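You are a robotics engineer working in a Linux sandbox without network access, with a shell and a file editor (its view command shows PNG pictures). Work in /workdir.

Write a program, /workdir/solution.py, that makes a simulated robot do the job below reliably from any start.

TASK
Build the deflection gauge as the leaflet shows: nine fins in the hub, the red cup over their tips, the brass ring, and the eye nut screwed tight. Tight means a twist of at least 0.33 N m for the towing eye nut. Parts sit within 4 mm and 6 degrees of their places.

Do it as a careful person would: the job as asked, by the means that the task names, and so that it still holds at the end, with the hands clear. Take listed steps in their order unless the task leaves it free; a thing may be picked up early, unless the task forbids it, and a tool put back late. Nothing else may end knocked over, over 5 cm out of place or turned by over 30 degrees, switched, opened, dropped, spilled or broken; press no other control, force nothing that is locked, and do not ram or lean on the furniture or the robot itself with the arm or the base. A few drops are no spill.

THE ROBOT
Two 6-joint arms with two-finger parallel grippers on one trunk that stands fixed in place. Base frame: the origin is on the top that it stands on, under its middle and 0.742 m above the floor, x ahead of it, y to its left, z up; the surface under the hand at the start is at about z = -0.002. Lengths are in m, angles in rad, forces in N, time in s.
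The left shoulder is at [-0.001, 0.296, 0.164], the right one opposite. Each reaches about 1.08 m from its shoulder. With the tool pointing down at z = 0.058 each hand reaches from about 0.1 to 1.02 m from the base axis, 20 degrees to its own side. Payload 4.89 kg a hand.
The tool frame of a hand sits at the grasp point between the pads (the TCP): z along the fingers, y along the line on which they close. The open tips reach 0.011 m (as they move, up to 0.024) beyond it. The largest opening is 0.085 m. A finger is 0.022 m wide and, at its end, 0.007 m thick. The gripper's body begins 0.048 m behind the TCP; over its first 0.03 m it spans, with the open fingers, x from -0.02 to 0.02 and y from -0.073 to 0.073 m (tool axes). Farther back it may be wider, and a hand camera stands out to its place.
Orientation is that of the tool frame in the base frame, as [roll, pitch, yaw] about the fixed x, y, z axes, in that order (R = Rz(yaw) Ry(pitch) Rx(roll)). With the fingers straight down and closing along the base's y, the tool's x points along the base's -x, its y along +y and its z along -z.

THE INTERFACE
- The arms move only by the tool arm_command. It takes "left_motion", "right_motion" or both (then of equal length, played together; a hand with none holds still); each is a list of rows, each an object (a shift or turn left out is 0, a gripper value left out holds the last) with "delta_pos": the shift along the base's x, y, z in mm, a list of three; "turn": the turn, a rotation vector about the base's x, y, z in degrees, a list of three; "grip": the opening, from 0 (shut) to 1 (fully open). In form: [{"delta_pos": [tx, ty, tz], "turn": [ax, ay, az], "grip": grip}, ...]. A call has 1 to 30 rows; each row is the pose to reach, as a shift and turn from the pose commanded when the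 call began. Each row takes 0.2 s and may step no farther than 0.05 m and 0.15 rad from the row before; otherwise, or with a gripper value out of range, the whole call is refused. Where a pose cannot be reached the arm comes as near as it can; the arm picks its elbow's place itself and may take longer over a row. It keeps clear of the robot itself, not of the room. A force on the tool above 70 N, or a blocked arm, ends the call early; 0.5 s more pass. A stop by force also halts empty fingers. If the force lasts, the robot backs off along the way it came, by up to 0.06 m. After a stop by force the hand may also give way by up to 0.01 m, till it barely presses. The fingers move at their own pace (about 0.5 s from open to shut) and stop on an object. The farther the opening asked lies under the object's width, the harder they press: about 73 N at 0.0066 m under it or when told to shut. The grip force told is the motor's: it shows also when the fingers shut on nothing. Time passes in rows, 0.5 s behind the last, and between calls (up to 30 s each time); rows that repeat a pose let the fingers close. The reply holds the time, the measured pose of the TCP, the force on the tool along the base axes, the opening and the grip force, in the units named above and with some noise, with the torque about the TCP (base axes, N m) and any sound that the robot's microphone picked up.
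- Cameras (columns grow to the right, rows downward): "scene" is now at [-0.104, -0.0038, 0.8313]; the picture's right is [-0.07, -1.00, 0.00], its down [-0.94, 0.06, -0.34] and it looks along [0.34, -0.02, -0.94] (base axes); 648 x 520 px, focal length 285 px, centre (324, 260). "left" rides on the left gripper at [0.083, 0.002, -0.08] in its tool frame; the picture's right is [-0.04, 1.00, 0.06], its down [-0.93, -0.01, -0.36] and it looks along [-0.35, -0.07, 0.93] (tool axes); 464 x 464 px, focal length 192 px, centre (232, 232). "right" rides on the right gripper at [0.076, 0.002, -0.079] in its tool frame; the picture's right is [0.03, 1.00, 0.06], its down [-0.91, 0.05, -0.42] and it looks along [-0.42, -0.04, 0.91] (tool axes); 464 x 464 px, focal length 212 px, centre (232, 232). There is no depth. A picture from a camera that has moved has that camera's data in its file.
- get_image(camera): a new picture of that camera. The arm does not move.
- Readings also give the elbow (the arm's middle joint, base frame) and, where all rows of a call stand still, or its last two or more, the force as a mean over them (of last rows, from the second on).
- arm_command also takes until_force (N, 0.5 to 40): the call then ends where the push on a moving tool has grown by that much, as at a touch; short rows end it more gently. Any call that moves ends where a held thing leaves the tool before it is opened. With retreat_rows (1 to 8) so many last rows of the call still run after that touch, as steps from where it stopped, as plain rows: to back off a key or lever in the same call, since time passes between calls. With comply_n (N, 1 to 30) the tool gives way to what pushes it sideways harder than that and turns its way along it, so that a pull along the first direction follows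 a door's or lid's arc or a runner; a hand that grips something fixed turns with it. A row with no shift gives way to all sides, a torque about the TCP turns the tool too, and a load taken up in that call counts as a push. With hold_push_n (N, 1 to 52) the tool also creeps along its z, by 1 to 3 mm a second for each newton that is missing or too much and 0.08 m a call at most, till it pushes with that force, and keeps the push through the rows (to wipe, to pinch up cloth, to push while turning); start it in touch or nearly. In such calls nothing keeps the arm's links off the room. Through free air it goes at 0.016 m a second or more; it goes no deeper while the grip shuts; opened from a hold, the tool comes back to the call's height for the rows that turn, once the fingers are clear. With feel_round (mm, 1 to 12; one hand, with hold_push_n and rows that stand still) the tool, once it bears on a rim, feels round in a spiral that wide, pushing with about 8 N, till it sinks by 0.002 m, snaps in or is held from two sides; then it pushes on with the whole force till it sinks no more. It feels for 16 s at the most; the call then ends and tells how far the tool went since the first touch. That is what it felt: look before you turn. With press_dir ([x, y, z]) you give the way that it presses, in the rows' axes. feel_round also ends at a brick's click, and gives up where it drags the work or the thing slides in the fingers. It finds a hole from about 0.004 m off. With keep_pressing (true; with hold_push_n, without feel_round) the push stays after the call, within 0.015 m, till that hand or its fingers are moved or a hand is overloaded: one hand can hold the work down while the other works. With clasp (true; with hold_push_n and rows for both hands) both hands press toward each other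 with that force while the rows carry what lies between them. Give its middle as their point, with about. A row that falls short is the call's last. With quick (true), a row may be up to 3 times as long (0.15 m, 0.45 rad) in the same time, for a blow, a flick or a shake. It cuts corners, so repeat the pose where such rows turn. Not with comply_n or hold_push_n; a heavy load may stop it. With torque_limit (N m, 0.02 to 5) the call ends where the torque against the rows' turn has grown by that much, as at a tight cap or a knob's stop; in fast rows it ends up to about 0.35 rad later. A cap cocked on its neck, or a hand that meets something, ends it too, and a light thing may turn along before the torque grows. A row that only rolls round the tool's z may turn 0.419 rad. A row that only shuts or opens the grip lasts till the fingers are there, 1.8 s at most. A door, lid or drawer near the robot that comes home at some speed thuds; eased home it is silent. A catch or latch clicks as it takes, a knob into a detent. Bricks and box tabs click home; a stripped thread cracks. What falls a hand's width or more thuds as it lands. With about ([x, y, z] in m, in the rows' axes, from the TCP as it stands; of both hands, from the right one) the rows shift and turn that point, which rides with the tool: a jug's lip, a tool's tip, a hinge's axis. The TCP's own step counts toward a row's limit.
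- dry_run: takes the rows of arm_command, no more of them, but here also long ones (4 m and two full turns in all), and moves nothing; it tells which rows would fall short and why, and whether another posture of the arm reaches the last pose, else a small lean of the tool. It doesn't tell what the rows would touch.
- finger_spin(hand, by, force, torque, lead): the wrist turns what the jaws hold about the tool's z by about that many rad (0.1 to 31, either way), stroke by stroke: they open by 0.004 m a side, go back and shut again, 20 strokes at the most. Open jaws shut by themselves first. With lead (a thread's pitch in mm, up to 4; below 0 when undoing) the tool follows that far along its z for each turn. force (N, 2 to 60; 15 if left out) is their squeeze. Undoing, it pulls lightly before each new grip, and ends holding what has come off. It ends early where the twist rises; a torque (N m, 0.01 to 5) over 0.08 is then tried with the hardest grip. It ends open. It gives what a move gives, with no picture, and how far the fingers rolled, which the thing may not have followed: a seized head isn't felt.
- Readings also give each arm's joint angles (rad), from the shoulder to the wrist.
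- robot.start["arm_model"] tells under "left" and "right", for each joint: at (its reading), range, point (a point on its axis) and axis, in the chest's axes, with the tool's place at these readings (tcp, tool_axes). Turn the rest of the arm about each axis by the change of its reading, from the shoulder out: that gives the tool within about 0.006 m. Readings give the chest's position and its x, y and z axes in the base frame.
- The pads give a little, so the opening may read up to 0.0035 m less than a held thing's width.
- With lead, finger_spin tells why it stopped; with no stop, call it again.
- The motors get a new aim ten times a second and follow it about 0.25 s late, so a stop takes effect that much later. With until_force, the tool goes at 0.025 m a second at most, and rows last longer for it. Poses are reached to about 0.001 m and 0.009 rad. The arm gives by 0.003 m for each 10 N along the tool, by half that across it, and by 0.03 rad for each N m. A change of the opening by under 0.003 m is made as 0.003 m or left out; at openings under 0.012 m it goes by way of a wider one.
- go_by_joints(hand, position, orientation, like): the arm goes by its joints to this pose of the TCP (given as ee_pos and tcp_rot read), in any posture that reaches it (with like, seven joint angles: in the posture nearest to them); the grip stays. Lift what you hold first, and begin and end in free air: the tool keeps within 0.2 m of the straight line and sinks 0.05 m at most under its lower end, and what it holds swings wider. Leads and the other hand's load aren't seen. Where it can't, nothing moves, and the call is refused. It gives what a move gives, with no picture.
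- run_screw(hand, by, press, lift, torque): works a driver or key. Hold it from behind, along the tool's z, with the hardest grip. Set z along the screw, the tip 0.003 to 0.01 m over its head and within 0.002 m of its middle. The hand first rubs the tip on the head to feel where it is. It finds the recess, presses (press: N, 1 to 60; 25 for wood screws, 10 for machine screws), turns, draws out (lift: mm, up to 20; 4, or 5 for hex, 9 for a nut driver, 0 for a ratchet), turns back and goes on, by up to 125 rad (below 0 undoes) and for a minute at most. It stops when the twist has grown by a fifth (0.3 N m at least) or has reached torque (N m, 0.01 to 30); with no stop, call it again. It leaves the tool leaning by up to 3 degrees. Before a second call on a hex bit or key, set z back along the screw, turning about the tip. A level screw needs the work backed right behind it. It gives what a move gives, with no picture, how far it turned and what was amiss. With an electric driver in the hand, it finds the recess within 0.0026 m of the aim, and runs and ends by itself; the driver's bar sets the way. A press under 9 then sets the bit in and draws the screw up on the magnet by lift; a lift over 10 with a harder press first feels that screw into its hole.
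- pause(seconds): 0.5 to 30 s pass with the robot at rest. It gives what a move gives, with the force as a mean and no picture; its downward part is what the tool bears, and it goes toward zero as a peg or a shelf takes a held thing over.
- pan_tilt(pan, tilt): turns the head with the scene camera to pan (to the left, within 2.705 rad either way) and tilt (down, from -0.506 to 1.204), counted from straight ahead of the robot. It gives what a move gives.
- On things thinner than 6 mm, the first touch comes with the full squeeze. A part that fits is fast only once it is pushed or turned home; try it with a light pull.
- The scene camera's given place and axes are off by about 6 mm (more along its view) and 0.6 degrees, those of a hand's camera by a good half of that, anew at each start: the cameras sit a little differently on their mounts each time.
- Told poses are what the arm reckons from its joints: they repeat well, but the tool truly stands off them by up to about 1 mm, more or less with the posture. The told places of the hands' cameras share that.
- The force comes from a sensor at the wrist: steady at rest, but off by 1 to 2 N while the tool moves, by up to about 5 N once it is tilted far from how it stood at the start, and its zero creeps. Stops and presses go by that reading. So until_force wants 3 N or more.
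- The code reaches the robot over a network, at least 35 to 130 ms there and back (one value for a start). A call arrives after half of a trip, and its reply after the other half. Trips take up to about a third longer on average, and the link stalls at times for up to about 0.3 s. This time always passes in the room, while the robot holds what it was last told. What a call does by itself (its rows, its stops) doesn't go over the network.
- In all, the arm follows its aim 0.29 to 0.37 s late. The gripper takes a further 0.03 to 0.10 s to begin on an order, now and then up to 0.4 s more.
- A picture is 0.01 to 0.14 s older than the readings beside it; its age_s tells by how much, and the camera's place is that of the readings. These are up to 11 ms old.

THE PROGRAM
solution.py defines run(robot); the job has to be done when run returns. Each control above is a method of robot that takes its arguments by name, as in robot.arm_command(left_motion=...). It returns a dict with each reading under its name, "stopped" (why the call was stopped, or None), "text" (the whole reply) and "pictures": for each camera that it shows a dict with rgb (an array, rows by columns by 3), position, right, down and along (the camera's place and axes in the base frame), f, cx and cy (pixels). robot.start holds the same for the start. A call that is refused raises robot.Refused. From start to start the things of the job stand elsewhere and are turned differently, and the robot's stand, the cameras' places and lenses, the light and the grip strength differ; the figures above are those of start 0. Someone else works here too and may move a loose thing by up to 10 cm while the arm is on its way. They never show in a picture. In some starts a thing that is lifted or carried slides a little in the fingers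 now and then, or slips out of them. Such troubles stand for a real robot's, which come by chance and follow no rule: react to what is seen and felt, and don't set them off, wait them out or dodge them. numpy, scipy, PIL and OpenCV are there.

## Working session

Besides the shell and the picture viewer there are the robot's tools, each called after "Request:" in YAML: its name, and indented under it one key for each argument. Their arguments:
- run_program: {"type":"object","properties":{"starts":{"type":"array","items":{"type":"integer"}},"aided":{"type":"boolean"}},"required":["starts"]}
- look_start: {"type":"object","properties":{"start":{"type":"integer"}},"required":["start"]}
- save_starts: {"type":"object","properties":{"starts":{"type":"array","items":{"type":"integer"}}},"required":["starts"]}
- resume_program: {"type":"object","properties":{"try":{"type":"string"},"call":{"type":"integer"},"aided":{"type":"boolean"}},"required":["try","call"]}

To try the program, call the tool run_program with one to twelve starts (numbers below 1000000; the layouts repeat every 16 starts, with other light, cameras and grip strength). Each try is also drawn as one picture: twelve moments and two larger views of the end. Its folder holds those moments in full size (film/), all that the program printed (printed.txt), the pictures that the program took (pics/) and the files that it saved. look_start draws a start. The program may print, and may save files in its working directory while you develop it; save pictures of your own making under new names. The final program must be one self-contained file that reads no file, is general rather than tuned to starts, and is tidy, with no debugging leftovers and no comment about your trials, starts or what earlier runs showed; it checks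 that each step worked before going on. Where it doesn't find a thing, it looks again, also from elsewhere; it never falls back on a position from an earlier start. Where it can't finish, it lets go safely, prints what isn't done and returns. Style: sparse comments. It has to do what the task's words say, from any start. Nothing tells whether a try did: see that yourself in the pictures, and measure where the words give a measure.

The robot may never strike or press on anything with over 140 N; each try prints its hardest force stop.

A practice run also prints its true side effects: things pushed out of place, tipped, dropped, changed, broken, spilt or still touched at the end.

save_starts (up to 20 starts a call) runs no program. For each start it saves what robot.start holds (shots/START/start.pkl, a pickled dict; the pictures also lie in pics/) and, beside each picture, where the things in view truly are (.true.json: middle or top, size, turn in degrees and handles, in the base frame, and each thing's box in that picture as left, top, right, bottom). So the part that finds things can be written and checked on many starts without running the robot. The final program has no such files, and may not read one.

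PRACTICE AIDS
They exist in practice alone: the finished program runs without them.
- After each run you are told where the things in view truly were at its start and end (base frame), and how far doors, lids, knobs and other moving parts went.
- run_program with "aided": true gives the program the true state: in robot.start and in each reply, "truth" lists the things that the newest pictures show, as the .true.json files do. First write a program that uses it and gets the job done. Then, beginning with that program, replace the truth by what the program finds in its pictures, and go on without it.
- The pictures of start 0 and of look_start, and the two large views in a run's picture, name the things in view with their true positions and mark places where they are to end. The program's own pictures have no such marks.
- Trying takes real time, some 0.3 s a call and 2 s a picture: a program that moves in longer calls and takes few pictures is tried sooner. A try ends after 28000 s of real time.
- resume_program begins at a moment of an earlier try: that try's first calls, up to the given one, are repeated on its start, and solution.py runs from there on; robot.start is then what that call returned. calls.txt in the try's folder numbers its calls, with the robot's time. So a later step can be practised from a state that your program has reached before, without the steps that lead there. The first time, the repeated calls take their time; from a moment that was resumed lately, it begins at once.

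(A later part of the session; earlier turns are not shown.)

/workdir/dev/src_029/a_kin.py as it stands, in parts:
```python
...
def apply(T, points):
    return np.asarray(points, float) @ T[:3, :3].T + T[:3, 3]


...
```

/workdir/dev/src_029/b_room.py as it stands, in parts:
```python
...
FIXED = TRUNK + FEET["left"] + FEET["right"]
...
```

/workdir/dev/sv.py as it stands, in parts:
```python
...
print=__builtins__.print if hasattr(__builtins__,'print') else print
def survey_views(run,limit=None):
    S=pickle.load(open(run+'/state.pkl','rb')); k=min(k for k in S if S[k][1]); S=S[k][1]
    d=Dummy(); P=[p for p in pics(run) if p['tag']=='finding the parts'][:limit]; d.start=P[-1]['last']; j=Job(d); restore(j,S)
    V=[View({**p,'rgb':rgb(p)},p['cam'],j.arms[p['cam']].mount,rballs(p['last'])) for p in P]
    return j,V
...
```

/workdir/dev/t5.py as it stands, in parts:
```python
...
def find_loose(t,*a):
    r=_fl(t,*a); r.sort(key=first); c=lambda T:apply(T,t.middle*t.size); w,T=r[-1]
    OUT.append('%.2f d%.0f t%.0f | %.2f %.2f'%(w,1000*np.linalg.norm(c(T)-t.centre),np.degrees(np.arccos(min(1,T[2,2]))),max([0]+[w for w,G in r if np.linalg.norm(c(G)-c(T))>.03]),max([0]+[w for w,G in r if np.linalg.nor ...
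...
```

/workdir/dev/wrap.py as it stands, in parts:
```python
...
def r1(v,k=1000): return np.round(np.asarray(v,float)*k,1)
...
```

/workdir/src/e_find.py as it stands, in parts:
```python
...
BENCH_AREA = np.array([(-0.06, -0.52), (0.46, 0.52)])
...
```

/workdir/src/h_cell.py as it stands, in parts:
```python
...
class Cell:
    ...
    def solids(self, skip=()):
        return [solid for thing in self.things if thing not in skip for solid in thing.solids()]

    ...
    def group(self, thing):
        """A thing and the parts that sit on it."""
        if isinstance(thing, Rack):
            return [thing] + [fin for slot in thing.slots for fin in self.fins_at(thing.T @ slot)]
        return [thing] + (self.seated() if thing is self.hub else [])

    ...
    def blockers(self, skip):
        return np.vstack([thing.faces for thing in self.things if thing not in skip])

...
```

```bash
cd /workdir && cat dev/t5.py dev/sv.py dev/w.py; cat src/d_sight.py
```

```text
exec(open('dev/sv.py').read())
_fl=find_loose; OUT=[]
def find_loose(t,*a):
    r=_fl(t,*a); r.sort(key=first); c=lambda T:apply(T,t.middle*t.size); w,T=r[-1]
    OUT.append('%.2f d%.0f t%.0f | %.2f %.2f'%(w,1000*np.linalg.norm(c(T)-t.centre),np.degrees(np.arccos(min(1,T[2,2]))),max([0]+[w for w,G in r if np.linalg.norm(c(G)-c(T))>.03]),max([0]+[w for w,G in r if np.linalg.norm(c(G)-c(T))<.03 and abs(G[2,2]-T[2,2])>.3]))); return r
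for r in eval('RUNS[%s]'%sys.argv[1]):
    j,V=survey_views(r); t0=time.time(); OUT.clear()
    for t in (j.cup,j.ring,j.nut):
        if t in j.things: j.things.remove(t)
    for t in (j.cup,j.ring,j.nut): j.adopt(t,*j.find(t,V,BENCH_AREA))
    print(r[5:].replace('start',''),'   '.join(OUT),'%.0f'%(time.time()-t0),flush=True)
exec(open('dev/w.py').read())
print=__builtins__.print if hasattr(__builtins__,'print') else print
def survey_views(run,limit=None):
    S=pickle.load(open(run+'/state.pkl','rb')); k=min(k for k in S if S[k][1]); S=S[k][1]
    d=Dummy(); P=[p for p in pics(run) if p['tag']=='finding the parts'][:limit]; d.start=P[-1]['last']; j=Job(d); restore(j,S)
    V=[View({**p,'rgb':rgb(p)},p['cam'],j.arms[p['cam']].mount,rballs(p['last'])) for p in P]
    return j,V
RUNS=[r for r in sorted(glob.glob('runs/*')) if os.path.exists(r+'/state.pkl') and os.path.exists(r+'/log.txt') and 'STEP making room' in open(r+'/log.txt').read() and 'STEP finding' in open(r+'/log.txt').read()]
RUNS.sort(key=lambda r:int(r.split('start')[1])%16)
import pickle,sys,time,glob,os
for f in sorted(glob.glob('src/?_*.py')): exec(compile(open(f).read(),f,'exec'))
exec(open('dev/wrap.py').read().split("LAST={}")[0])
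D=np.radians
def rballs(last):
    out=[]
    for h in HANDS:
        c,r=arm_balls(h,np.delete(last[h+'_joint angles'],2),hand_balls(float(np.clip(last[h+'_width'],0,.085)))); out.append(np.column_stack([c[0],r]))
    return np.vstack(out)
def pics(run): return pickle.load(open(run+'/pics.pkl','rb'))
def rgb(p): return p['rgb'] if p['rgb'].ndim==3 else cv2.imdecode(p['rgb'],1)
class Dummy: Refused=ValueError
def moment(p):
    "job and view as they were at a picture"
    d=Dummy(); d.start=p['last']; j=Job(d)
    if p.get('state'): restore(j,p['state'])
    v=View({**p,'rgb':rgb(p)},p['cam'],j.arms[p['cam']].mount,rballs(p['last'])); v.p=p; CTX['truth']=p['truth']; CTX['job']=j
    return j,v
def overlay(v,items,size=300,blockers=None,pad=12):
    P=[v.project(apply(T,v.outline(sh,T,s,blockers)[0]*s)) for sh,T,s in items]; A=np.vstack(P)
    if len(A)<4: return None
    c=(A.min(0)+A.max(0))/2; K=size/(np.ptp(A,axis=0).max()+2*pad)
    im=cv2.warpAffine(v.rgb.astype(np.uint8),np.array([[K,0,size/2-K*c[0]],[0,K,size/2-K*c[1]]]),(size,size),flags=cv2.INTER_CUBIC)
    for p,col in zip(P,itertools.cycle([(0,255,255),(255,0,255),(0,255,0),(0,0,255)])):
        for x in (p-c)*K+size/2: cv2.circle(im,(int(x[0]*16),int(x[1]*16)),12,col,-1,cv2.LINE_AA,4)
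    return im
def show(ims,cols=6,out='dev/a.png'):
    ims=[i for i in ims if i is not None]; h=max(i.shape[0] for i in ims); w=max(i.shape[1] for i in ims); cols=min(cols,len(ims))
    ims=[np.pad(i if i.ndim==3 else np.dstack([i]*3),((0,h-i.shape[0]),(0,w-i.shape[1]),(0,0))) for i in ims]
    while len(ims)%cols: ims.append(ims[0]*0)
    cv2.imwrite(out,np.vstack([np.hstack(ims[i:i+cols]) for i in range(0,len(ims),cols)])[...,::-1])


# ---------------------------------------------------------------- pictures

def balls_in(solid):
    """A row of balls that about fills a solid."""
    frame, half, rim, is_round = solid
    k = 2 if is_round else half.argmax()
    radius = half[0] if is_round else np.sort(half)[1] + rim
    end = max(half[k] + rim - 0.6 * radius, 0)
    centres = apply(inverse(frame), np.linspace(-end, end, int(3 * end / radius) + 2)[:, None] * np.eye(3)[k])
    return np.column_stack([centres, np.full(len(centres), radius)])


FIXED_BALLS = np.vstack([balls_in(solid) for solid in FIXED])


def ball_ranges(eye, rays, balls):
    """How far each ray from the eye runs before it meets a ball."""
    centres = (balls[:, :3] - eye).astype(np.float32)
    outside = (centres ** 2).sum(1) - balls[:, 3].astype(np.float32) ** 2
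    along = rays.astype(np.float32) @ centres[outside > 0].T
    inside = along ** 2 - outside[outside > 0]
    return np.where((inside > 0) & (along > 0), along - np.sqrt(np.abs(inside)), 9.0).min(-1)


def face_ranges(eye, rays, faces):
    """How far each ray from the eye runs before it meets a triangle."""
    if not len(rays):
        return np.zeros(0)
    axes = axes_from(unit((0.3, 0.5, 0.8)), rays.mean(0))
    rays, corners = (rays @ axes).astype(np.float32), ((faces - eye) @ axes).astype(np.float32)
    flat, spread = (v[..., :2] / np.maximum(v[..., 2:], 1e-4) for v in (corners, rays))
    a, b, c = corners[np.all((flat.max(1) > spread.min(0)) & (flat.min(1) < spread.max(0)), 1)].transpose(1, 0, 2)
    volume = (a * np.cross(b, c)).sum(1)
    real = np.abs(volume) > 1e-11
    u, v, w = (rays @ (np.cross(p, q)[real].T / volume[real]) for p, q in ((b, c), (c, a), (a, b)))
    return 1 / np.where(np.minimum(np.minimum(u, v), w) >= 0, u + v + w, 0).max(1, initial=0.1)


def sample(image, pixels, method=cv2.INTER_LINEAR):
    pixels = np.asarray(pixels, np.float32)
    values = cv2.remap(image, pixels.reshape(len(pixels), -1, 2), None, method)
    return values.reshape(pixels.shape[:-1] + image.shape[2:])


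def doubled(directions):
    """Directions at twice their angle, so that opposite ones are alike."""
    x, y = directions[..., 0], directions[..., 1]
    return np.stack([x * x - y * y, 2 * x * y], -1) / (x * x + y * y + 1e-18)[..., None]


def squares(directions):
    """The like of doubled for directions in space: the product of two is the square of that of the directions."""
    return directions[..., [0, 1, 2, 0, 1, 2]] * directions[..., [0, 1, 2, 1, 2, 0]] * np.sqrt(np.float32([1, 1, 1, 2, 2, 2]))


def edge_field(image):
    """At each pixel, the doubled direction of the colour's steepest change, times that change."""
    level = cv2.GaussianBlur(image, (0, 0), 5) + 25
    gx, gy = (cv2.Scharr(image, cv2.CV_32F, k, 1 - k, scale=1 / 32) / level for k in (1, 0))
    field = np.dstack([(gx * gx - gy * gy) @ np.ones(3, np.float32), (2 * gx * gy) @ np.ones(3, np.float32)])
    return field / np.sqrt(np.hypot(field[..., :1], field[..., 1:]) + 1e-12)


def crests(field, grain):
    """The edge field thinned to its crests, with strong edges all counting alike."""
    strength = np.hypot(field[..., 0], field[..., 1]) + 1e-9
    return field * ((strength / cv2.dilate(strength, np.ones((3, 3)))) ** 4 * strength
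                    / (strength ** 2 + grain ** 2))[..., None]


class View:
    """One picture of a hand's camera."""

    def __init__(self, picture, hand, mount, robot_balls):
        u, _, vt = np.linalg.svd(np.column_stack([picture["right"], picture["down"], picture["along"]]))
        self.told, self.hand, self.mount = pose(picture["position"], u @ vt), hand, mount
        self.rgb, self.focal = cv2.GaussianBlur(np.asarray(picture["rgb"], np.float32), (0, 0), 0.55), picture["f"]
        self.centre = np.array([picture["cx"], picture["cy"]]) - 0.5
        self.extent = np.array(self.rgb.shape[1::-1])
        self.robot_balls = np.vstack([robot_balls, FIXED_BALLS])
        self.edges = edge_field(self.rgb)
        self.grain = 2.5 * float(np.median(np.linalg.norm(self.edges[:len(self.rgb) // 2], axis=-1))) + 0.005
        self.blurs = {}

    @property
    def T(self):
        return self.told @ self.mount

    @property
    def eye(self):
        return self.T[:3, 3]

    def project(self, points):
        local = apply(inverse(self.T), points)
        return self.centre + self.focal * local[..., :2] / np.maximum(local[..., 2:], 1e-3)

    def rays(self, pixels):
        flat = (pixels - self.centre) / self.focal
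        return unit(np.concatenate([flat, np.ones_like(flat[..., :1])], -1) @ self.T[:3, :3].T)

    def on_level(self, pixels, z):
        rays = self.rays(pixels)
        return self.eye + rays * (z - self.eye[2]) / rays[..., 2:]

    def frames(self, pixels):
        return np.all((pixels > 3) & (pixels < self.extent - 4), -1)

    def range_map(self, cast):
        ranges = cast(self.rays(np.dstack(np.meshgrid(*(np.arange(1.5, n, 4) for n in self.extent)))))
        return cv2.resize(cv2.erode(ranges, np.ones((3, 3))), tuple(self.extent), interpolation=cv2.INTER_NEAREST)

    def robot_ranges(self):
        return self.range_map(lambda rays: ball_ranges(self.eye, rays, self.robot_balls))

    def open_to(self, points):
        """The pixels of a grid of points, and which of them are in the picture and not behind the robot."""
        pixels = self.project(points)
        free = sample(self.robot_ranges, pixels, cv2.INTER_NEAREST) > np.linalg.norm(points - self.eye, axis=-1)
        return pixels, free & self.frames(pixels)

    def lines(self, blur):
        if blur not in self.blurs:
            field = cv2.GaussianBlur(crests(self.edges, self.grain), (0, 0), blur) * (1.5 + 1.3 * blur)
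            self.blurs[blur] = field / np.sqrt(1 + (field ** 2).sum(-1, keepdims=True))
        return self.blurs[blur]

    def outline(self, shape, T, size, blockers=None):
        """The shape's edge points and tangents that show here, in its own frame."""
        eye = self.eye
        points, tangents = shape.outline(apply(inverse(T), eye) / size)
        world = apply(T, points * size)
        ranges, rays = np.linalg.norm(world - eye, axis=1), unit(world - eye)
        keep = np.flatnonzero(self.frames(self.project(world)) & (np.abs((rays @ T[:3, :3] * tangents).sum(1)) < 0.98))
        keep = keep[ball_ranges(eye, rays[keep], self.robot_balls) > ranges[keep]]
        keep = keep[face_ranges(eye, rays[keep], apply(T, shape.faces * size)) > ranges[keep] - 0.0012]
        if blockers is not None:
            keep = keep[face_ranges(eye, rays[keep], blockers) > ranges[keep] - 0.002]
        keep = keep[np.unique(self.project(world[keep]) // 2 @ (1, 4096), return_index=True)[1]]
        return points[keep], tangents[keep]

    def normals(self, points, tangents):
        along = unit(self.project(points + 1e-4 * tangents) - self.project(points))
        return along[..., ::-1] * (1, -1)

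    def edge_forms(self, grids, blockers, blur):
        """For each grid of points, quadratic forms that tell how well an edge of any direction suits the picture."""
        ranges = self.range_map(lambda rays: np.array([face_ranges(self.eye, row, blockers) for row in rays]))
        field = crests(self.edges, self.grain)
        field = cv2.GaussianBlur(field, (0, 0), blur) - cv2.GaussianBlur(field, (0, 0), 4 * blur)
        for points in grids:
            pixels, shown = self.open_to(points)
            shown &= sample(ranges, pixels, cv2.INTER_NEAREST) > np.linalg.norm(points - self.eye, axis=-1) - 0.004
            edges, rays = sample(field, pixels), unit(points - self.eye)
            across = (unit(np.cross(self.T[:3, 1], rays)) + 1j * unit(np.cross(rays, self.T[:3, 0]))).astype(np.complex64)
            yield (squares(across) * ((1j * edges[..., 1] - edges[..., 0]) * shown)[..., None]).real, shown


def level_grid(low, high, cell, z):
    xs, ys = np.meshgrid(np.arange(low[0], high[0], cell), np.arange(low[1], high[1], cell))
    return np.dstack([xs, ys, np.full_like(xs, z)])


# ---------------------------------------------------------------- where the cameras really sit

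def grain_matches(views, z, reach, cell=0.0015, half=13):
    """Pixels of pairs of views that show the same patch of the bench's grain."""
    grid, maps, found = level_grid((-0.15, -0.7), (0.7, 0.7), cell, z), [], []
    for view in views:
        pixels, shown = view.open_to(grid)
        image = sample(np.log(view.rgb.mean(-1) + 25), pixels, cv2.INTER_CUBIC)
        shown = (shown & (unit(view.eye - grid)[..., 2] > 0.55)).astype(np.uint8)
        maps.append((cv2.GaussianBlur(image, (0, 0), 0.6) - cv2.GaussianBlur(image, (0, 0), 4),
                     cv2.erode(shown, np.ones((2 * (half + reach) + 1,) * 2), borderValue=0)))
    wide = half + reach
    for a, b in itertools.combinations(range(len(views)), 2):
        pairs = []
        for i, j in np.argwhere((maps[a][1] & maps[b][1])[::18, ::18]) * 18:
            likeness = cv2.matchTemplate(maps[b][0][i - wide:i + wide + 1, j - wide:j + wide + 1],
                                         maps[a][0][i - half:i + half + 1, j - half:j + half + 1], cv2.TM_CCOEFF_NORMED)
            _, best, _, (x, y) = cv2.minMaxLoc(likeness)
            if best < 0.75 or min(x, y) == 0 or max(x, y) == 2 * reach:
                continue
            n = likeness[y - 1:y + 2, x - 1:x + 2].astype(float).T
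            skew = (n[2, 2] + n[0, 0] - n[0, 2] - n[2, 0]) / 4
            curve = -np.array([[n[2, 1] - 2 * n[1, 1] + n[0, 1], skew], [skew, n[1, 2] - 2 * n[1, 1] + n[1, 0]]])
            if np.linalg.eigvalsh(curve)[0] > 0.025:
                shift = np.linalg.solve(curve, [n[2, 1] - n[0, 1], n[1, 2] - n[1, 0]]) / 2 + (x - reach, y - reach)
                pairs.append((grid[i, j], grid[i, j] + np.append(shift * cell, 0)))
        if pairs:
            first, second = np.transpose(pairs, (1, 0, 2))
            found.append((views[a], views[a].project(first), views[b], views[b].project(second)))
    return found


def calibrate(views, z):
    """Corrects the mount that one camera's views share till they agree about the bench; gives its height."""
    mount = views[0].mount
    x = np.array([*mount[:3, 3], *turn_vector(mount[:3, :3]), z])

    def misses(x, matches):
        mount[:] = pose(x[:3], turn(x[3:6]))
        apart = [(a.on_level(p, x[6]) - b.on_level(q, x[6]))[:, :2].ravel() / MM for a, p, b, q in matches]
        return np.concatenate(apart + [x * 30])

    for reach in (8, 3):
        matches = grain_matches(views, x[6], reach)
        for scale in (2.0, 0.3):
            x = optimize.least_squares(misses, x, args=(matches,), loss="cauchy", f_scale=scale, x_scale=0.01).x
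        left = np.abs(misses(x, matches))
    return x[6], int((left < 0.6).sum() // 2)


# ---------------------------------------------------------------- fitting shapes to edges

class Slack:
    """How far a pose may be off: shifts and turns in a frame, and a share of the size."""

    def __init__(self, frame, shifts, turns, size=0.0):
        self.frame = frame
        self.spread = np.array([*np.broadcast_to(shifts, 3), *np.broadcast_to(turns, 3), size])

    def moves(self, steps):
        steps = np.atleast_2d(steps) * self.spread
        moves = np.tile(np.eye(4), (len(steps), 1, 1))
        moves[:, :3, :3], moves[:, :3, 3] = turn(steps[:, 3:6]), steps[:, :3]
        return self.frame @ moves @ inverse(self.frame), np.exp(steps[:, 6])

    def carry(self, steps, T, size, points):
        moves, growth = self.moves(steps)
        poses = moves @ T
        return size * growth[:, None, None] * (points @ poses[:, :3, :3].transpose(0, 2, 1)) + poses[:, None, :3, 3]


class Fit:
    """A shape's pose, found by laying its edges on those in the views."""

    def __init__(self, shape, T, size, slack, views, blockers=None):
        self.shape, self.first, self.slack, self.views, self.blockers = shape, (T, size), slack, views, blockers
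        self.step = np.zeros(7)
        self.points, self.support = np.zeros((0, 3)), np.zeros(0)

    @property
    def count(self):
        return len(self.support)

    @property
    def score(self):
        return self.support.sum() / max(self.count, 1)

    @property
    def T(self):
        return self.slack.moves(self.step)[0][0] @ self.first[0]

    @property
    def size(self):
        return self.slack.moves(self.step)[1][0] * self.first[1]

    def sighted(self, most):
        T, size, rng = self.T, self.size, np.random.default_rng(0)
        for view in self.views:
            points, tangents = view.outline(self.shape, T, size, self.blockers)
            keep = rng.permutation(len(points))[:most]
            if len(keep) > 3:
                yield view, points[keep], view.normals(apply(T, points[keep] * size), tangents[keep] @ T[:3, :3].T)

    def search(self, blurs=(4, 2, 2, 1), tries=500):
        """Tries many poses within the slack, closing in on the best."""
        rng, sighted = np.random.default_rng(0), list(self.sighted(max(50, 400 // len(self.views))))
        if sighted:
            best, spread = self.step[None], 1.0
            for blur in blurs:
                steps = np.vstack([best, best[rng.integers(len(best), size=tries)] + rng.normal(0, spread, (tries, 7))])
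                votes = [(sample(view.lines(blur), view.project(self.slack.carry(steps, *self.first, points)))
                          * doubled(normals)).sum(-1) for view, points, normals in sighted]
                scores = np.hstack(votes).mean(1) - 0.004 * (steps[:, self.slack.spread > 0] ** 2).sum(1)
                best, spread = steps[np.argsort(-scores)[:tries // 50]], spread * 0.4
            self.step = best[0]
        return self

    def refine(self, reaches=(4, 2.5, 1.5)):
        for reach in reaches:
            offsets, rates, peaks, places = np.arange(-reach - 1, reach + 1.1, 0.5), [], [], []
            sighted = list(self.sighted(400))
            if not sighted:
                self.points, self.support = np.zeros((0, 3)), np.zeros(0)
                break
            for view, points, normals in sighted:
                probes = self.step + np.vstack([np.zeros(7), 1e-3 * np.eye(7)])
                pixels = view.project(self.slack.carry(probes, *self.first, points))
                rates.append(((pixels[1:] - pixels[0]) * normals).sum(-1).T / 1e-3)
                across = sample(view.edges, pixels[0][:, None] + offsets[:, None] * normals[:, None], cv2.INTER_CUBIC)
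                strength = (across * doubled(normals)[:, None]).sum(-1) / view.grain
                before, at, after = strength[:, :-2], strength[:, 1:-1], strength[:, 2:]
                aligned = at * view.grain > 0.6 * np.linalg.norm(across[:, 1:-1], axis=-1)
                peaks.append(np.where(aligned & (at > before) & (at >= after), at ** 2 / (at ** 2 + 1), 0))
                places.append(offsets[1:-1] + 0.25 * (after - before) / np.maximum(2 * at - before - after, 1e-6))
            rates, peaks, places = np.vstack(rates), np.vstack(peaks), np.vstack(places)
            change, rows = np.zeros(7), np.arange(len(rates))
            for width in np.geomspace(reach * 0.8, max(reach * 0.3, 0.7), 6):
                pull = peaks * np.exp(-0.5 * ((places - (rates @ change)[:, None]) / width) ** 2)
                pick = pull.argmax(1)
                weighted = rates.T * pull[rows, pick] / (1 + width ** 2)
                stiffness = weighted @ rates + np.eye(7)
                change = np.linalg.solve(stiffness, weighted @ places[rows, pick] - self.step)
            self.step = self.step + change
            self.points, self.support = np.vstack([points for _, points, _ in sighted]), pull.max(1)
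        return self
```

```bash
cd /workdir && cat src/a_kin.py src/b_room.py src/c_shapes.py
```

```text
"""Builds the deflection gauge: nine fins, the red cup, the brass ring and the eye nut."""
import collections
import functools
import itertools
import operator

import cv2
import numpy as np
from scipy import ndimage, optimize
from scipy.spatial.transform import Rotation

HANDS = ("left", "right")
OTHER = {"left": "right", "right": "left"}
X, Y, Z = np.eye(3)
first = operator.itemgetter(0)


# ---------------------------------------------------------------- poses

def unit(v):
    v = np.asarray(v, float)
    return v / np.maximum(np.linalg.norm(v, axis=-1, keepdims=True), 1e-12)


def turn(vector):
    return Rotation.from_rotvec(vector).as_matrix()


def turn_vector(matrix):
    return Rotation.from_matrix(matrix).as_rotvec()


def wrap(angle, period=2 * np.pi):
    return (angle + period / 2) % period - period / 2


def pose(place=(0, 0, 0), axes=np.eye(3)):
    T = np.eye(4)
    T[:3, :3], T[:3, 3] = axes, place
    return T


def flat_pose(x, y, z, yaw):
    return pose((x, y, z), turn(Z * yaw))


def axes_from(x, z):
    z = unit(z)
    x = unit(x - z * (x @ z))
    return np.column_stack([x, np.cross(z, x), z])


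def inverse(T):
    return pose(-T[:3, :3].T @ T[:3, 3], T[:3, :3].T)


def apply(T, points):
    return np.asarray(points, float) @ T[:3, :3].T + T[:3, 3]


def grown(T, size):
    return pose(T[:3, 3] * size, T[:3, :3])


def shifted(T, shift):
    return pose(T[:3, 3] + shift, T[:3, :3])


def turned_about(T, point, vector):
    R = turn(vector)
    return pose(point + R @ (T[:3, 3] - point), R @ T[:3, :3])


def yaw_of(T):
    return np.arctan2(T[1, 0], T[0, 0])


def gap(A, B):
    """Distance and angle between two poses."""
    return np.linalg.norm(A[:3, 3] - B[:3, 3]), np.linalg.norm(turn_vector(A[:3, :3] @ B[:3, :3].T))


def line(A, B, step=0.01, angle=0.1):
    """Poses along the straight way from A (left out) to B."""
    shift, vector = B[:3, 3] - A[:3, 3], turn_vector(B[:3, :3] @ A[:3, :3].T)
    n = int(max(1, np.ceil(np.linalg.norm(shift) / step), np.ceil(np.linalg.norm(vector) / angle)))
    return [pose(A[:3, 3] + shift * k / n, turn(vector * k / n) @ A[:3, :3]) for k in range(1, n + 1)]


def tool_down(place, camera_yaw, pitch=0.0, roll=0.0):
    """Tool pointing down, its camera toward camera_yaw; pitch leans the wrist toward the camera."""
    R = turn(Z * camera_yaw) @ turn(Y * pitch) @ turn(X * roll) @ np.diag([1.0, -1.0, -1.0])
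    return pose(place, R)


# ---------------------------------------------------------------- the arms

SHOULDER = np.array([0.06, -0.42, 0.164])  # the left arm mirrors the right one
UPPER_ARM, FOREARM, SIDE_STEP, WRIST, HAND = 0.425, 0.392, 0.134, 0.1, 0.242
JOINT_LOW = np.array([-2.93, -1.62, 0.2, -1.11, 0.3, -3.01])
JOINT_HIGH = np.array([2.93, 1.91, 2.82, 4.72, 2.84, 3.01])
MIRROR = {"right": np.ones(3), "left": np.array([1.0, -1.0, 1.0])}
FULL_OPEN = 0.085


def chain(hand, q):
    """Four points and three directions along the arm, and the tool's pose, for joint rows q."""
    q = np.atleast_2d(q)
    q1, q2, q3, q4, q5, q6 = q.T[:, :, None]
    ahead, side = np.cos(q1) * X + np.sin(q1) * Y, np.cos(q1) * Y - np.sin(q1) * X
    elbow = SHOULDER + UPPER_ARM * (np.sin(q2) * ahead + np.cos(q2) * Z)
    wrist = elbow + FOREARM * (np.sin(q2 + q3) * ahead + np.cos(q2 + q3) * Z)
    link = np.cos(q2 + q3 - q4) * ahead - np.sin(q2 + q3 - q4) * Z
    centre = wrist + SIDE_STEP * side + WRIST * link
    z = np.cos(q5) * side + np.sin(q5) * np.cross(side, link)
    x = -np.cos(q6) * link - np.sin(q6) * np.cross(z, link)
    m = MIRROR[hand]
    T = np.tile(np.eye(4), (len(q), 1, 1))
    T[:, :3, 0], T[:, :3, 1], T[:, :3, 2] = x * m, np.cross(z * m, x * m), z * m
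    T[:, :3, 3] = (centre + HAND * z) * m
    shoulder = np.broadcast_to(SHOULDER, elbow.shape)
    return np.stack([shoulder, elbow, wrist, centre, side, link, ahead], 1) * m, T


def tool_at(hand, q):
    return chain(hand, q)[1][0]


def joints_for(hand, T):
    """Joint angles for a tool pose with the arm ahead and the elbow up, or None."""
    m = MIRROR[hand]
    x, z = T[:3, 0] * m, T[:3, 2] * m
    centre = T[:3, 3] * m - HAND * z - SHOULDER
    radius = np.hypot(*centre[:2])
    if radius < SIDE_STEP + 0.02:
        return None
    q1 = wrap(np.arctan2(centre[1], centre[0]) - np.arcsin(SIDE_STEP / radius))
    ahead, side = np.array([np.cos(q1), np.sin(q1), 0]), np.array([-np.sin(q1), np.cos(q1), 0])
    link = unit(np.cross(z, side))
    wrist = centre - WRIST * link
    out, up = wrist @ ahead, wrist[2]
    bend = (out ** 2 + up ** 2 - UPPER_ARM ** 2 - FOREARM ** 2) / (2 * UPPER_ARM * FOREARM)
    if abs(bend) > 1:
        return None
    q3 = np.arccos(bend)
    q2 = np.arctan2(out, up) - np.arctan2(FOREARM * np.sin(q3), UPPER_ARM + FOREARM * bend)
    q4 = wrap(q2 + q3 - np.arctan2(-link[2], link @ ahead) - 1.8) + 1.8
    q = np.array([q1, q2, q3, q4, np.arccos(np.clip(z @ side, -1, 1)), np.arctan2(-x @ np.cross(z, link), -x @ link)])
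    return q if np.all((q > JOINT_LOW) & (q < JOINT_HIGH)) else None


# ---------------------------------------------------------------- clearance and paths

def block(T, half, rim=0.0):
    return inverse(T), np.array(half, float), rim, False


def drum(x, y, low, high, radius):
    return inverse(pose((x, y, (low + high) / 2))), np.array([radius, 1.0, (high - low) / 2]), 0.0, True


def rod(a, b, radius):
    a, b = np.array(a, float), np.array(b, float)
    across = Y if abs(unit(b - a)[1]) < 0.9 else X
    return block(pose((a + b) / 2, axes_from(across, b - a)), (0, 0, np.linalg.norm(b - a) / 2), radius)


def solid_distances(points, solids):
    """Signed distance from each point to each solid."""
    frames, half, rim, is_round = (np.array(column, np.float32) for column in zip(*solids))
    flat = points.reshape(-1, 3).astype(np.float32)
    x, y, z = (np.abs(flat @ frames[:, k, :3].T + frames[:, k, 3]) for k in range(3))
    rounds = is_round > 0
    x[:, rounds], y[:, rounds] = np.hypot(x[:, rounds], y[:, rounds]), 0
    x, y, z = x - half[:, 0], y - half[:, 1], z - half[:, 2]
    outside = np.sqrt(np.maximum(x, 0) ** 2 + np.maximum(y, 0) ** 2 + np.maximum(z, 0) ** 2)
    inside = np.minimum(np.maximum(np.maximum(x, y), z), 0)
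    return (outside + inside - rim).reshape(*points.shape[:-1], -1)


TRUNK = [
    rod((-0.008, 0, 0.13), (-0.17, 0, 0.8), 0.022),
    rod((-0.18, 0, 0.88), (-0.12, 0, 0.87), 0.09),
    block(pose((-0.018, 0, 0.118)), (0.094, 0.024, 0.016)),
    drum(-0.082, 0, 0.1, 0.14, 0.034),
    drum(0, 0, 0, 0.1, 0.056),
]
FEET = {hand: [drum(0.06, y, 0, 0.225, 0.062), drum(0.06, y, 0, 0.05, 0.077)]
        for hand, y in (("left", 0.42), ("right", -0.42))}
FIXED = TRUNK + FEET["left"] + FEET["right"]
BOUNDS = ([block(pose((x, 0, 0.5)), (0.3, 2, 1)) for x in (-0.66, 0.88)]
          + [block(pose((0, y, 0)), (1, 0.3, 0.3)) for y in (-1.0, 1.0)])


def arm_ball_table():
    """Each ball of an arm as weights on the rows that chain gives, with its radius."""
    balls = [((1, 0, 0, 0, s, 0, 0), 0.061) for s in (0.07, 0.11, 0.145)]
    balls += [((1, 0, 0, 0, 0.178, 0, s), 0.03) for s in (-0.032, 0.032)]
    balls += [((1 - t, t, 0, 0, 0.138, 0, 0), 0.06 if abs(t - 0.5) > 0.25 else 0.052) for t in np.arange(1, 8) / 8]
    balls += [((0, 1, 0, 0, s, 0, 0), 0.066) for s in (0.15, 0.085, 0.02)]
    balls += [((0, 1 - t, t, 0, 0.007, 0, 0), 0.046) for t in np.arange(1, 8) / 8]
    balls += [((0, 0, 1, 0, s, 0, 0), 0.046) for s in (-0.015, 0.03, 0.08)]
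    balls += [((0, 0, 1, 0, SIDE_STEP, s, 0), 0.046) for s in (-0.02, 0.02, 0.06)]
    return np.array([weights for weights, _ in balls]), np.array([radius for _, radius in balls])


ARM_WEIGHTS, ARM_RADII = arm_ball_table()
UPPER_BALLS, FOREARM_BALLS = 15, 22


def finger_reach(opening):
    """How far the finger tips stand beyond the TCP."""
    return np.sqrt(0.0575 ** 2 - (opening / 2 - 0.0055) ** 2) - 0.033


def hand_balls(opening):
    """Balls (x, y, z, radius) in the tool's frame that fill wrist, gripper, camera and fingers."""
    inner, tip = opening / 2, finger_reach(opening)
    knuckle = 0.0552 + 0.16 * inner, -0.0633 - 0.55 * inner
    balls = [(0, 0, z, 0.045) for z in (-0.26, -0.22, -0.18, -0.145, -0.115)]
    balls += [(0.048, 0, -0.105, 0.014), (0.076, 0, -0.093, 0.025)]
    for side in (-1, 1):
        half = [(x, inner + 0.0037, tip - z, 0.005) for x in (-0.007, 0, 0.007) for z in (0.004, 0.012, 0.02)]
        half += [(x, inner + y, tip - z, r) for x in (-0.006, 0.006)
                 for y, z, r in ((0.006, 0.03, 0.008), (0.012, 0.042, 0.011), (0.025, 0.052, 0.011))]
        half += [(x, 0.0132 + t * (inner - 0.0057), -0.0773 + t * (tip + 0.033), 0.01)
                 for x in (-0.011, 0.011) for t in (0.3, 0.65, 1)]
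        half += [(0, (inner + 0.025 + knuckle[0]) / 2, (tip - 0.052 + knuckle[1]) / 2, 0.016)]
        half += [(0, *knuckle, 0.017), (0, 0.02, -0.092, 0.03)]
        balls += [(x, side * y, z, r) for x, y, z, r in half]
    return np.array(balls)


def arm_balls(hand, q, tool_balls):
    rows, T = chain(hand, q)
    at_tool = tool_balls[:, :3] @ T[:, :3, :3].transpose(0, 2, 1) + T[:, None, :3, 3]
    return np.concatenate([ARM_WEIGHTS @ rows, at_tool], 1), np.concatenate([ARM_RADII, tool_balls[:, 3]])


def arm_solids(hand, q, opening):
    """A resting arm as solids."""
    rows, T = chain(hand, q)
    (shoulder, elbow, wrist, centre, side, link, _), T = rows[0], T[0]
    tip = finger_reach(opening)
    return [
        rod(shoulder, shoulder + 0.15 * side, 0.066),
        rod(shoulder + 0.138 * side, elbow + 0.138 * side, 0.058),
        rod(elbow + 0.02 * side, elbow + 0.15 * side, 0.066),
        rod(elbow + 0.007 * side, wrist + 0.007 * side, 0.046),
        rod(wrist - 0.015 * side, wrist + SIDE_STEP * side, 0.046),
        rod(centre - 0.12 * link, centre, 0.046),
        rod(*apply(T, [(0, 0, -0.26), (0, 0, -0.11)]), 0.045),
        rod(*apply(T, [(0.05, 0, -0.1), (0.076, 0, -0.093)]), 0.025),
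        block(T @ pose((0, 0, -0.062)), (0.02, 0.075, 0.035)),
        block(T @ pose((0, 0, tip - 0.025)), (0.013, opening / 2 + 0.015, 0.025)),
    ]


class Space:
    """Where one arm may be, given the solids of the room and of the rest of the robot."""

    def __init__(self, hand, tool_balls, room, robot, blocked=()):
        self.hand, self.tool_balls, self.blocked = hand, tool_balls, blocked
        self.room, self.robot = room, robot + TRUNK + FEET[OTHER[hand]]

    def gaps(self, q):
        """For joint rows q, the gaps of the arm's sections to the room's solids and to the robot itself."""
        centres, radii = arm_balls(self.hand, q, self.tool_balls)
        n, k = len(centres), len(self.room)
        outer = solid_distances(centres, self.room + self.robot + FEET[self.hand]) - radii[:, None]
        outer[:, :UPPER_BALLS, -2:] = 1.0
        outer = np.minimum.reduceat(outer, (0, UPPER_BALLS, len(ARM_RADII) + 4), axis=1)
        far, near = slice(FOREARM_BALLS, None), slice(FOREARM_BALLS)
        own = np.linalg.norm(centres[:, far, None] - centres[:, None, near], axis=-1) - radii[far, None] - radii[near]
        own[:, :len(ARM_RADII) + 3 - FOREARM_BALLS, UPPER_BALLS:] = 1.0
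        return outer[:, :, :k].reshape(n, -1), np.hstack([outer[:, :, k:].reshape(n, -1), own.min((1, 2))[:, None]])

    def margins(self, q):
        """Along joint rows q, the least gap to anything and that to the robot's other parts."""
        room, robot = self.gaps(q)
        room[:, ::len(self.room)] *= 5  # the bench, which is the room's first solid, may come closest
        return min(room.min(), robot.min() - 0.008), robot[:, :-1].min()

    def leeway(self, q):
        return self.margins(q)[0]

    def admits(self, q, start, margin):
        """Whether joint rows q keep a margin, or at least the gaps that the arm has at the start."""
        return all(np.all(g >= np.minimum(least - 0.001, margin)) for g, least in zip(self.gaps(q), self.gaps(start)))

    def straight(self, poses):
        """Joint rows for poses that follow one another, or None where the arm cannot follow."""
        rows = [joints_for(self.hand, T) for T in poses]
        if any(q is None for q in rows) or (len(rows) > 1 and np.abs(np.diff(rows, axis=0)).max() > 0.6):
            return None
        return np.array(rows)

    def path(self, start, goal, rng):
        """Corners in joint space of a free way from start to goal, or None."""
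        for margin, effort in ((0.025, 0), (0.014, 0), (0.02, 200), (0.007, 400)):
            corners = self.search(start, goal, rng, margin, effort)
            if corners:
                return corners
        return None

    def search(self, start, goal, rng, margin, effort):
        need = [np.minimum(g.min(0) - 0.002, margin) for g in self.gaps(np.array([start, goal]))]

        def free(a, b):
            n = int(np.ceil(joint_travel(a, b) / 0.02)) + 1
            rows = np.linspace(b, a, n, endpoint=False)
            for shunned in self.blocked:
                if min(joint_travel(q, shunned) for q in rows) < min(0.1, joint_travel(start, shunned) - 0.002):
                    return False
            for part in (rows[::5], np.delete(rows, slice(None, None, 5), 0)):
                if len(part) and not all(np.all(g >= least) for g, least in zip(self.gaps(part), need)):
                    return False
            return True

        if free(start, goal):
            return [start, goal]
        ends = [tool_at(self.hand, q) for q in (start, goal)]
        trees = [[(start, None)], [(goal, None)]]
        for tree, T in zip(trees, ends):
            for rise in (0.05, 0.1, 0.17, 0.25, 0.33):
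                q = joints_for(self.hand, shifted(T, Z * rise))
                if q is None or not free(tree[-1][0], q):
                    break
                tree.append((q, tree[-1]))
        pairs = sorted(itertools.product(*map(enumerate, trees)), key=lambda p: p[0][0] + p[1][0])
        link = next(((a, b) for (_, a), (_, b) in pairs[1:] if free(a[0], b[0])), None)
        for k in range(effort):
            if link:
                break
            mine, theirs = trees[k % 2], trees[1 - k % 2]
            aim = start + (goal - start) * rng.uniform(-0.2, 1.2, 6) + rng.normal(0, 0.5, 6)
            aim = np.clip(aim, JOINT_LOW, JOINT_HIGH)
            near = min(mine, key=lambda node: joint_travel(node[0], aim))
            q = near[0] + (aim - near[0]) * min(1.0, 0.35 / joint_travel(near[0], aim))
            same = joints_for(self.hand, tool_at(self.hand, q))
            if same is None or np.abs(same - q).max() > 0.01 or not free(near[0], q):
                continue
            mine.append((q, near))
            other = min(theirs, key=lambda node: joint_travel(node[0], q))
            if free(q, other[0]):
                link = (other, mine[-1]) if k % 2 else (mine[-1], other)
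        if not link:
            return None
        corners = list(ancestors(link[0]))[::-1] + list(ancestors(link[1]))
        short, k = [start], 0
        while k < len(corners) - 1:
            k = next((j for j in range(len(corners) - 1, k + 1, -1) if free(corners[k], corners[j])), k + 1)
            short.append(corners[k])
        return short


def joint_travel(a, b):
    """About how far the arm's parts move between two postures."""
    return np.linalg.norm((a - b) * (0.75, 0.75, 0.55, 0.35, 0.3, 0.12)) + 1e-9


def ancestors(node):
    while node:
        yield node[0]
        node = node[1]


# ---------------------------------------------------------------- the parts' shapes

MM = 0.001


class Shape:
    """Triangles, points with tangents on the sharp edges, and chords with normals on the curved faces."""

    def __init__(self, faces=(), edges=(), chords=()):
        self.faces = np.reshape(faces, (-1, 3, 3))
        self.edges = np.reshape(edges, (-1, 2, 3))
        self.chords = np.reshape(chords, (-1, 4, 3))

    def __add__(self, other):
        return Shape(*(np.concatenate(both) for both in zip(vars(self).values(), vars(other).values())))

    def placed(self, T):
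        R = T[:3, :3].T
        return Shape(apply(T, self.faces), np.hstack([apply(T, self.edges[:, :1]), self.edges[:, 1:] @ R]),
                     np.hstack([apply(T, self.chords[:, :2]), self.chords[:, 2:] @ R]))

    def outline(self, eye):
        """Points and tangents on the sharp edges, and where the curved faces turn away from the eye."""
        a, b, m, n = self.chords.transpose(1, 0, 2)
        u, v = ((eye - a) * m).sum(1), ((eye - b) * n).sum(1)
        k = u * v < 0
        t = (u[k] / (u[k] - v[k]))[:, None]
        points = a[k] + t * (b - a)[k]
        tangents = unit(np.cross(m[k] + t * (n - m)[k], eye - points))
        return np.vstack([self.edges[:, 0], points]), np.vstack([self.edges[:, 1], tangents])


def skin(grid):
    a, b, c, d = grid[:-1, :-1], grid[1:, :-1], grid[1:, 1:], grid[:-1, 1:]
    return Shape(np.stack([a, b, c, a, c, d], 2))


def strokes(corners, spacing, closed=True):
    corners, edges = np.array(corners, float), []
    for a, b in zip(corners if closed else corners[:-1], np.roll(corners, -1, 0)):
        n = round(np.linalg.norm(b - a) / spacing)
        edges += [((a + (b - a) * (k + 0.5) / n) * MM, unit(b - a)) for k in range(n)]
    return Shape(edges=edges)


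def spokes(count):
    angles = np.linspace(0, 2 * np.pi, count + 1)
    return np.column_stack([np.cos(angles), np.sin(angles), 0 * angles])


def lathe(profile, sharp, spacing):
    """A turned part from (radius, height) pairs; sharp lists those that show as a circle."""
    profile, out = np.array(profile) * MM, spokes(32)
    shape = skin(np.array([r * spokes(16) + z * Z for r, z in profile]))
    for r, z in profile[list(sharp)]:
        shape += Shape(edges=[(r * u + z * Z, np.cross(Z, u)) for u in spokes(int(2 * np.pi * r / MM / spacing))[1:]])
    for a, b in zip(profile, profile[1:]):
        normals = unit((b - a)[1] * out - (b - a)[0] * Z)
        n = round(abs(b - a)[1] / MM / spacing) if b[1] > a[1] else 0
        for r, z in (a + (b - a) * (k + 0.5) / n for k in range(n)):
            points = r * out + z * Z
            shape += Shape(chords=np.stack([points[:-1], points[1:], normals[:-1], normals[1:]], 1))
    return shape


def torus(major, minor):
    out, around = spokes(24)[:, None], spokes(16)[None]
    normals = out * around[..., :1] + Z * around[..., 1:2]
    grid = (major * out + minor * normals) * MM
    across = np.stack([grid[1:, :-1], grid[1:, 1:], normals[1:, :-1], normals[1:, 1:]], 2)
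    along = np.stack([grid[:-1, 1::2], grid[1:, 1::2], normals[:-1, 1::2], normals[1:, 1::2]], 2)
    return skin(grid[:, ::2]) + Shape(chords=across) + Shape(chords=along)


def prism(section, half, middle, spacing):
    """A section of (x, z) corners, all in sight of its middle, drawn out along y."""
    rims = np.array([[(x, y, z) for x, z in section + section[:1]] for y in (-half, half)])
    hubs = np.array([[(middle[0], y, middle[1])] * (len(section) + 1) for y in (-half, half)])
    shape = skin(np.array([hubs[0], rims[0], rims[1], hubs[1]]) * MM)
    for corners in [*rims, *rims.transpose(1, 0, 2)[1:]]:
        shape += strokes(corners, spacing if len(corners) > 2 else min(spacing, half * 0.7), closed=False)
    return shape


def rack_shape(slots):
    half = (slots - 1) * RACK_PITCH / MM / 2 + 18
    return (prism([(-36, 0), (36, 0), (36, 8), (-36, 8)], half, (0, 4), 8)
            + prism([(-28, 8), (22.2, 8), (22.2, 32.6), (-28, 32.6)], half, (0, 20), 8))


def rack_seats(slots):
    return [pose((-0.0155, (k - (slots - 1) / 2) * RACK_PITCH, 0.008)) for k in range(slots)]


FINS, RACK_PITCH = 9, 0.0435
HUB_SEATS = [flat_pose(0, 0, 0, 2 * np.pi * k / FINS) @ pose((0.0145, 0, 0.0082)) for k in range(FINS)]
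SLOT_DEPTH, HUB_RADIUS, HUB_TOP, STUD_TOP = 0.0244, 0.0475, 0.0326, 0.2125
CUP_SEAT, RING_SEAT, NUT_SEAT = 0.158, 0.189, 0.1995

SLOT = strokes([(-0.5, -2.75, 24.5), (19, -2.75, 24.5), (19, 2.75, 24.5), (-0.5, 2.75, 24.5)], 3.5)
HUB = sum((SLOT.placed(seat) for seat in HUB_SEATS),
          lathe([(47.4, 0), (47.3, 32.7), (10.2, 32.7), (10.2, 192), (5.3, 197), (5.3, 212), (0, 212)], (0, 1, 3, 5), 5))
HUB_BASE = Shape(HUB.faces, HUB.edges[HUB.edges[:, 0, 2] < 0.05], HUB.chords[HUB.chords[:, 0, 2] < 0.1])
FIN_SECTION = [(0, 0), (18.5, 0), (18.5, 24.3), (31.4, 24.3), (60, 59), (60, 112), (27, 146.8), (8.1, 146.8),
               (8.1, 157.7), (6, 159.8), (0, 159.8)]
FIN_CORNERS = np.insert(FIN_SECTION, 1, 0, axis=1) * MM
FIN = prism(FIN_SECTION, 2.5, (4, 80), 5)
CUP = lathe([(10.5, 12), (24, 12), (29, 0), (30.3, 0), (30.3, 14), (17.7, 18), (17.7, 30.5), (10.5, 30.5), (10.5, 12)],
            (0, 3, 4, 5, 6, 7), 3.5)
RING = lathe([(10.9, 0.4), (18.6, 0.4), (18.6, 10), (10.9, 10), (10.9, 0.4)], range(4), 2.5)
NUT = (lathe([(6, 12), (6, 0), (14.4, 0), (14.4, 13.6), (8.5, 20.7), (0, 20.7)], (1, 2, 3), 3)
       + torus(17.35, 5.1).placed(pose((0, 0, 0.0371), turn(Y * np.pi / 2))))
PAGE = np.array([(97.5, 212.5, 0), (0, 212.5, 269), (0, -212.5, 269), (97.5, -212.5, 0)])
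PAGE_SIDES = [strokes(PAGE[[k - 1, k]], 25, closed=False) for k in range(4)]
LEAFLET = prism([(-97.5, 0), (97.5, 0), (0, 269)], 212.5, (0, 90), 12)
```

```bash
cd /workdir && cat > dev/t8.py <<'EOF'
exec(open('dev/sv.py').read())
for r in eval('RUNS[%s]'%sys.argv[1]):
    j,V=survey_views(r); t=j.ring; j.things.remove(t); j.things.remove(j.nut)
    g=j.group(t)
    R=sorted(find_loose(t,t.shape,V,j.bench,BENCH_AREA,j.solids(g)+FIXED,j.blockers(g)),key=first)[::-1]
    c=lambda T:apply(T,t.middle*t.size); seen=[]
    out=[]
    for w,T in R:
        if all(np.linalg.norm(c(T)-s)>.03 for s in seen):
            seen.append(c(T)); out.append('%.2f %s t%.0f'%(w,r1(c(T)).astype(int),np.degrees(np.arccos(min(1,T[2,2])))))
    print(r[5:],' | '.join(out[:4]),'nut',r1(j.nut.centre).astype(int),flush=True)
EOF
export OMP_NUM_THREADS=1 OPENBLAS_NUM_THREADS=1; (timeout 500 python dev/t8.py 0::8 > /tmp/a.txt 2>&1 &  timeout 500 python dev/t8.py 4::8 > /tmp/b.txt 2>&1; wait); cat /tmp/a.txt /tmp/b.txt
```

```text
029_start32 0.70 [ 172 -308    2] t0 | 0.43 [ 411 -141   42] t103 | 0.41 [ 310 -366    3] t0 | 0.31 [369  58  16] t90 nut [ 308 -363    7]
029_start36 0.69 [267 -88  -2] t0 | 0.43 [ 92 291  16] t3 | 0.41 [  56 -233   -2] t0 | 0.30 [225 262  38] t90 nut [  56 -237    2]
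029_start39 0.77 [  -3 -136   -1] t0 | 0.48 [ 38 295  21] t5 | 0.33 [304 -42   0] t0 | 0.22 [ 87 157  46] t90 nut [301 -45   3]
029_start42 0.58 [  80 -233   -1] t0 | 0.45 [-18 196  19] t7 | 0.35 [  36 -107    0] t0 | 0.22 [  69 -100   12] t90 nut [  38 -106    4]
031_start47 0.61 [ 268 -270    0] t0 | 0.35 [ 55 290  20] t3 | 0.32 [  55 -115    0] t0 | 0.25 [ 134 -525   13] t90 nut [  54 -112    5]
031_start50 0.82 [ 177 -247    1] t0 | 0.44 [ 38 183  20] t8 | 0.32 [  71 -210    1] t0 | 0.30 [203  65  14] t90 nut [  72 -210    6]
022_start22 0.68 [   0 -192    0] t0 | 0.31 [ 112 -145    0] t0 | 0.25 [ 103 -304    1] t0 | 0.25 [ 34 170  34] t0 nut [ 113 -145    5]
031_start56 0.72 [ 308 -255    2] t0 | 0.37 [-57 207  21] t33 | 0.35 [ 163 -288    3] t0 | 0.34 [328 183   3] t82 nut [ 163 -286    6]
031_start45 0.64 [179 285   1] t0 | 0.47 [163 -35  19] t7 | 0.37 [323 191   1] t0 | 0.34 [-123 -103   13] t90 nut [324 194   5]
```

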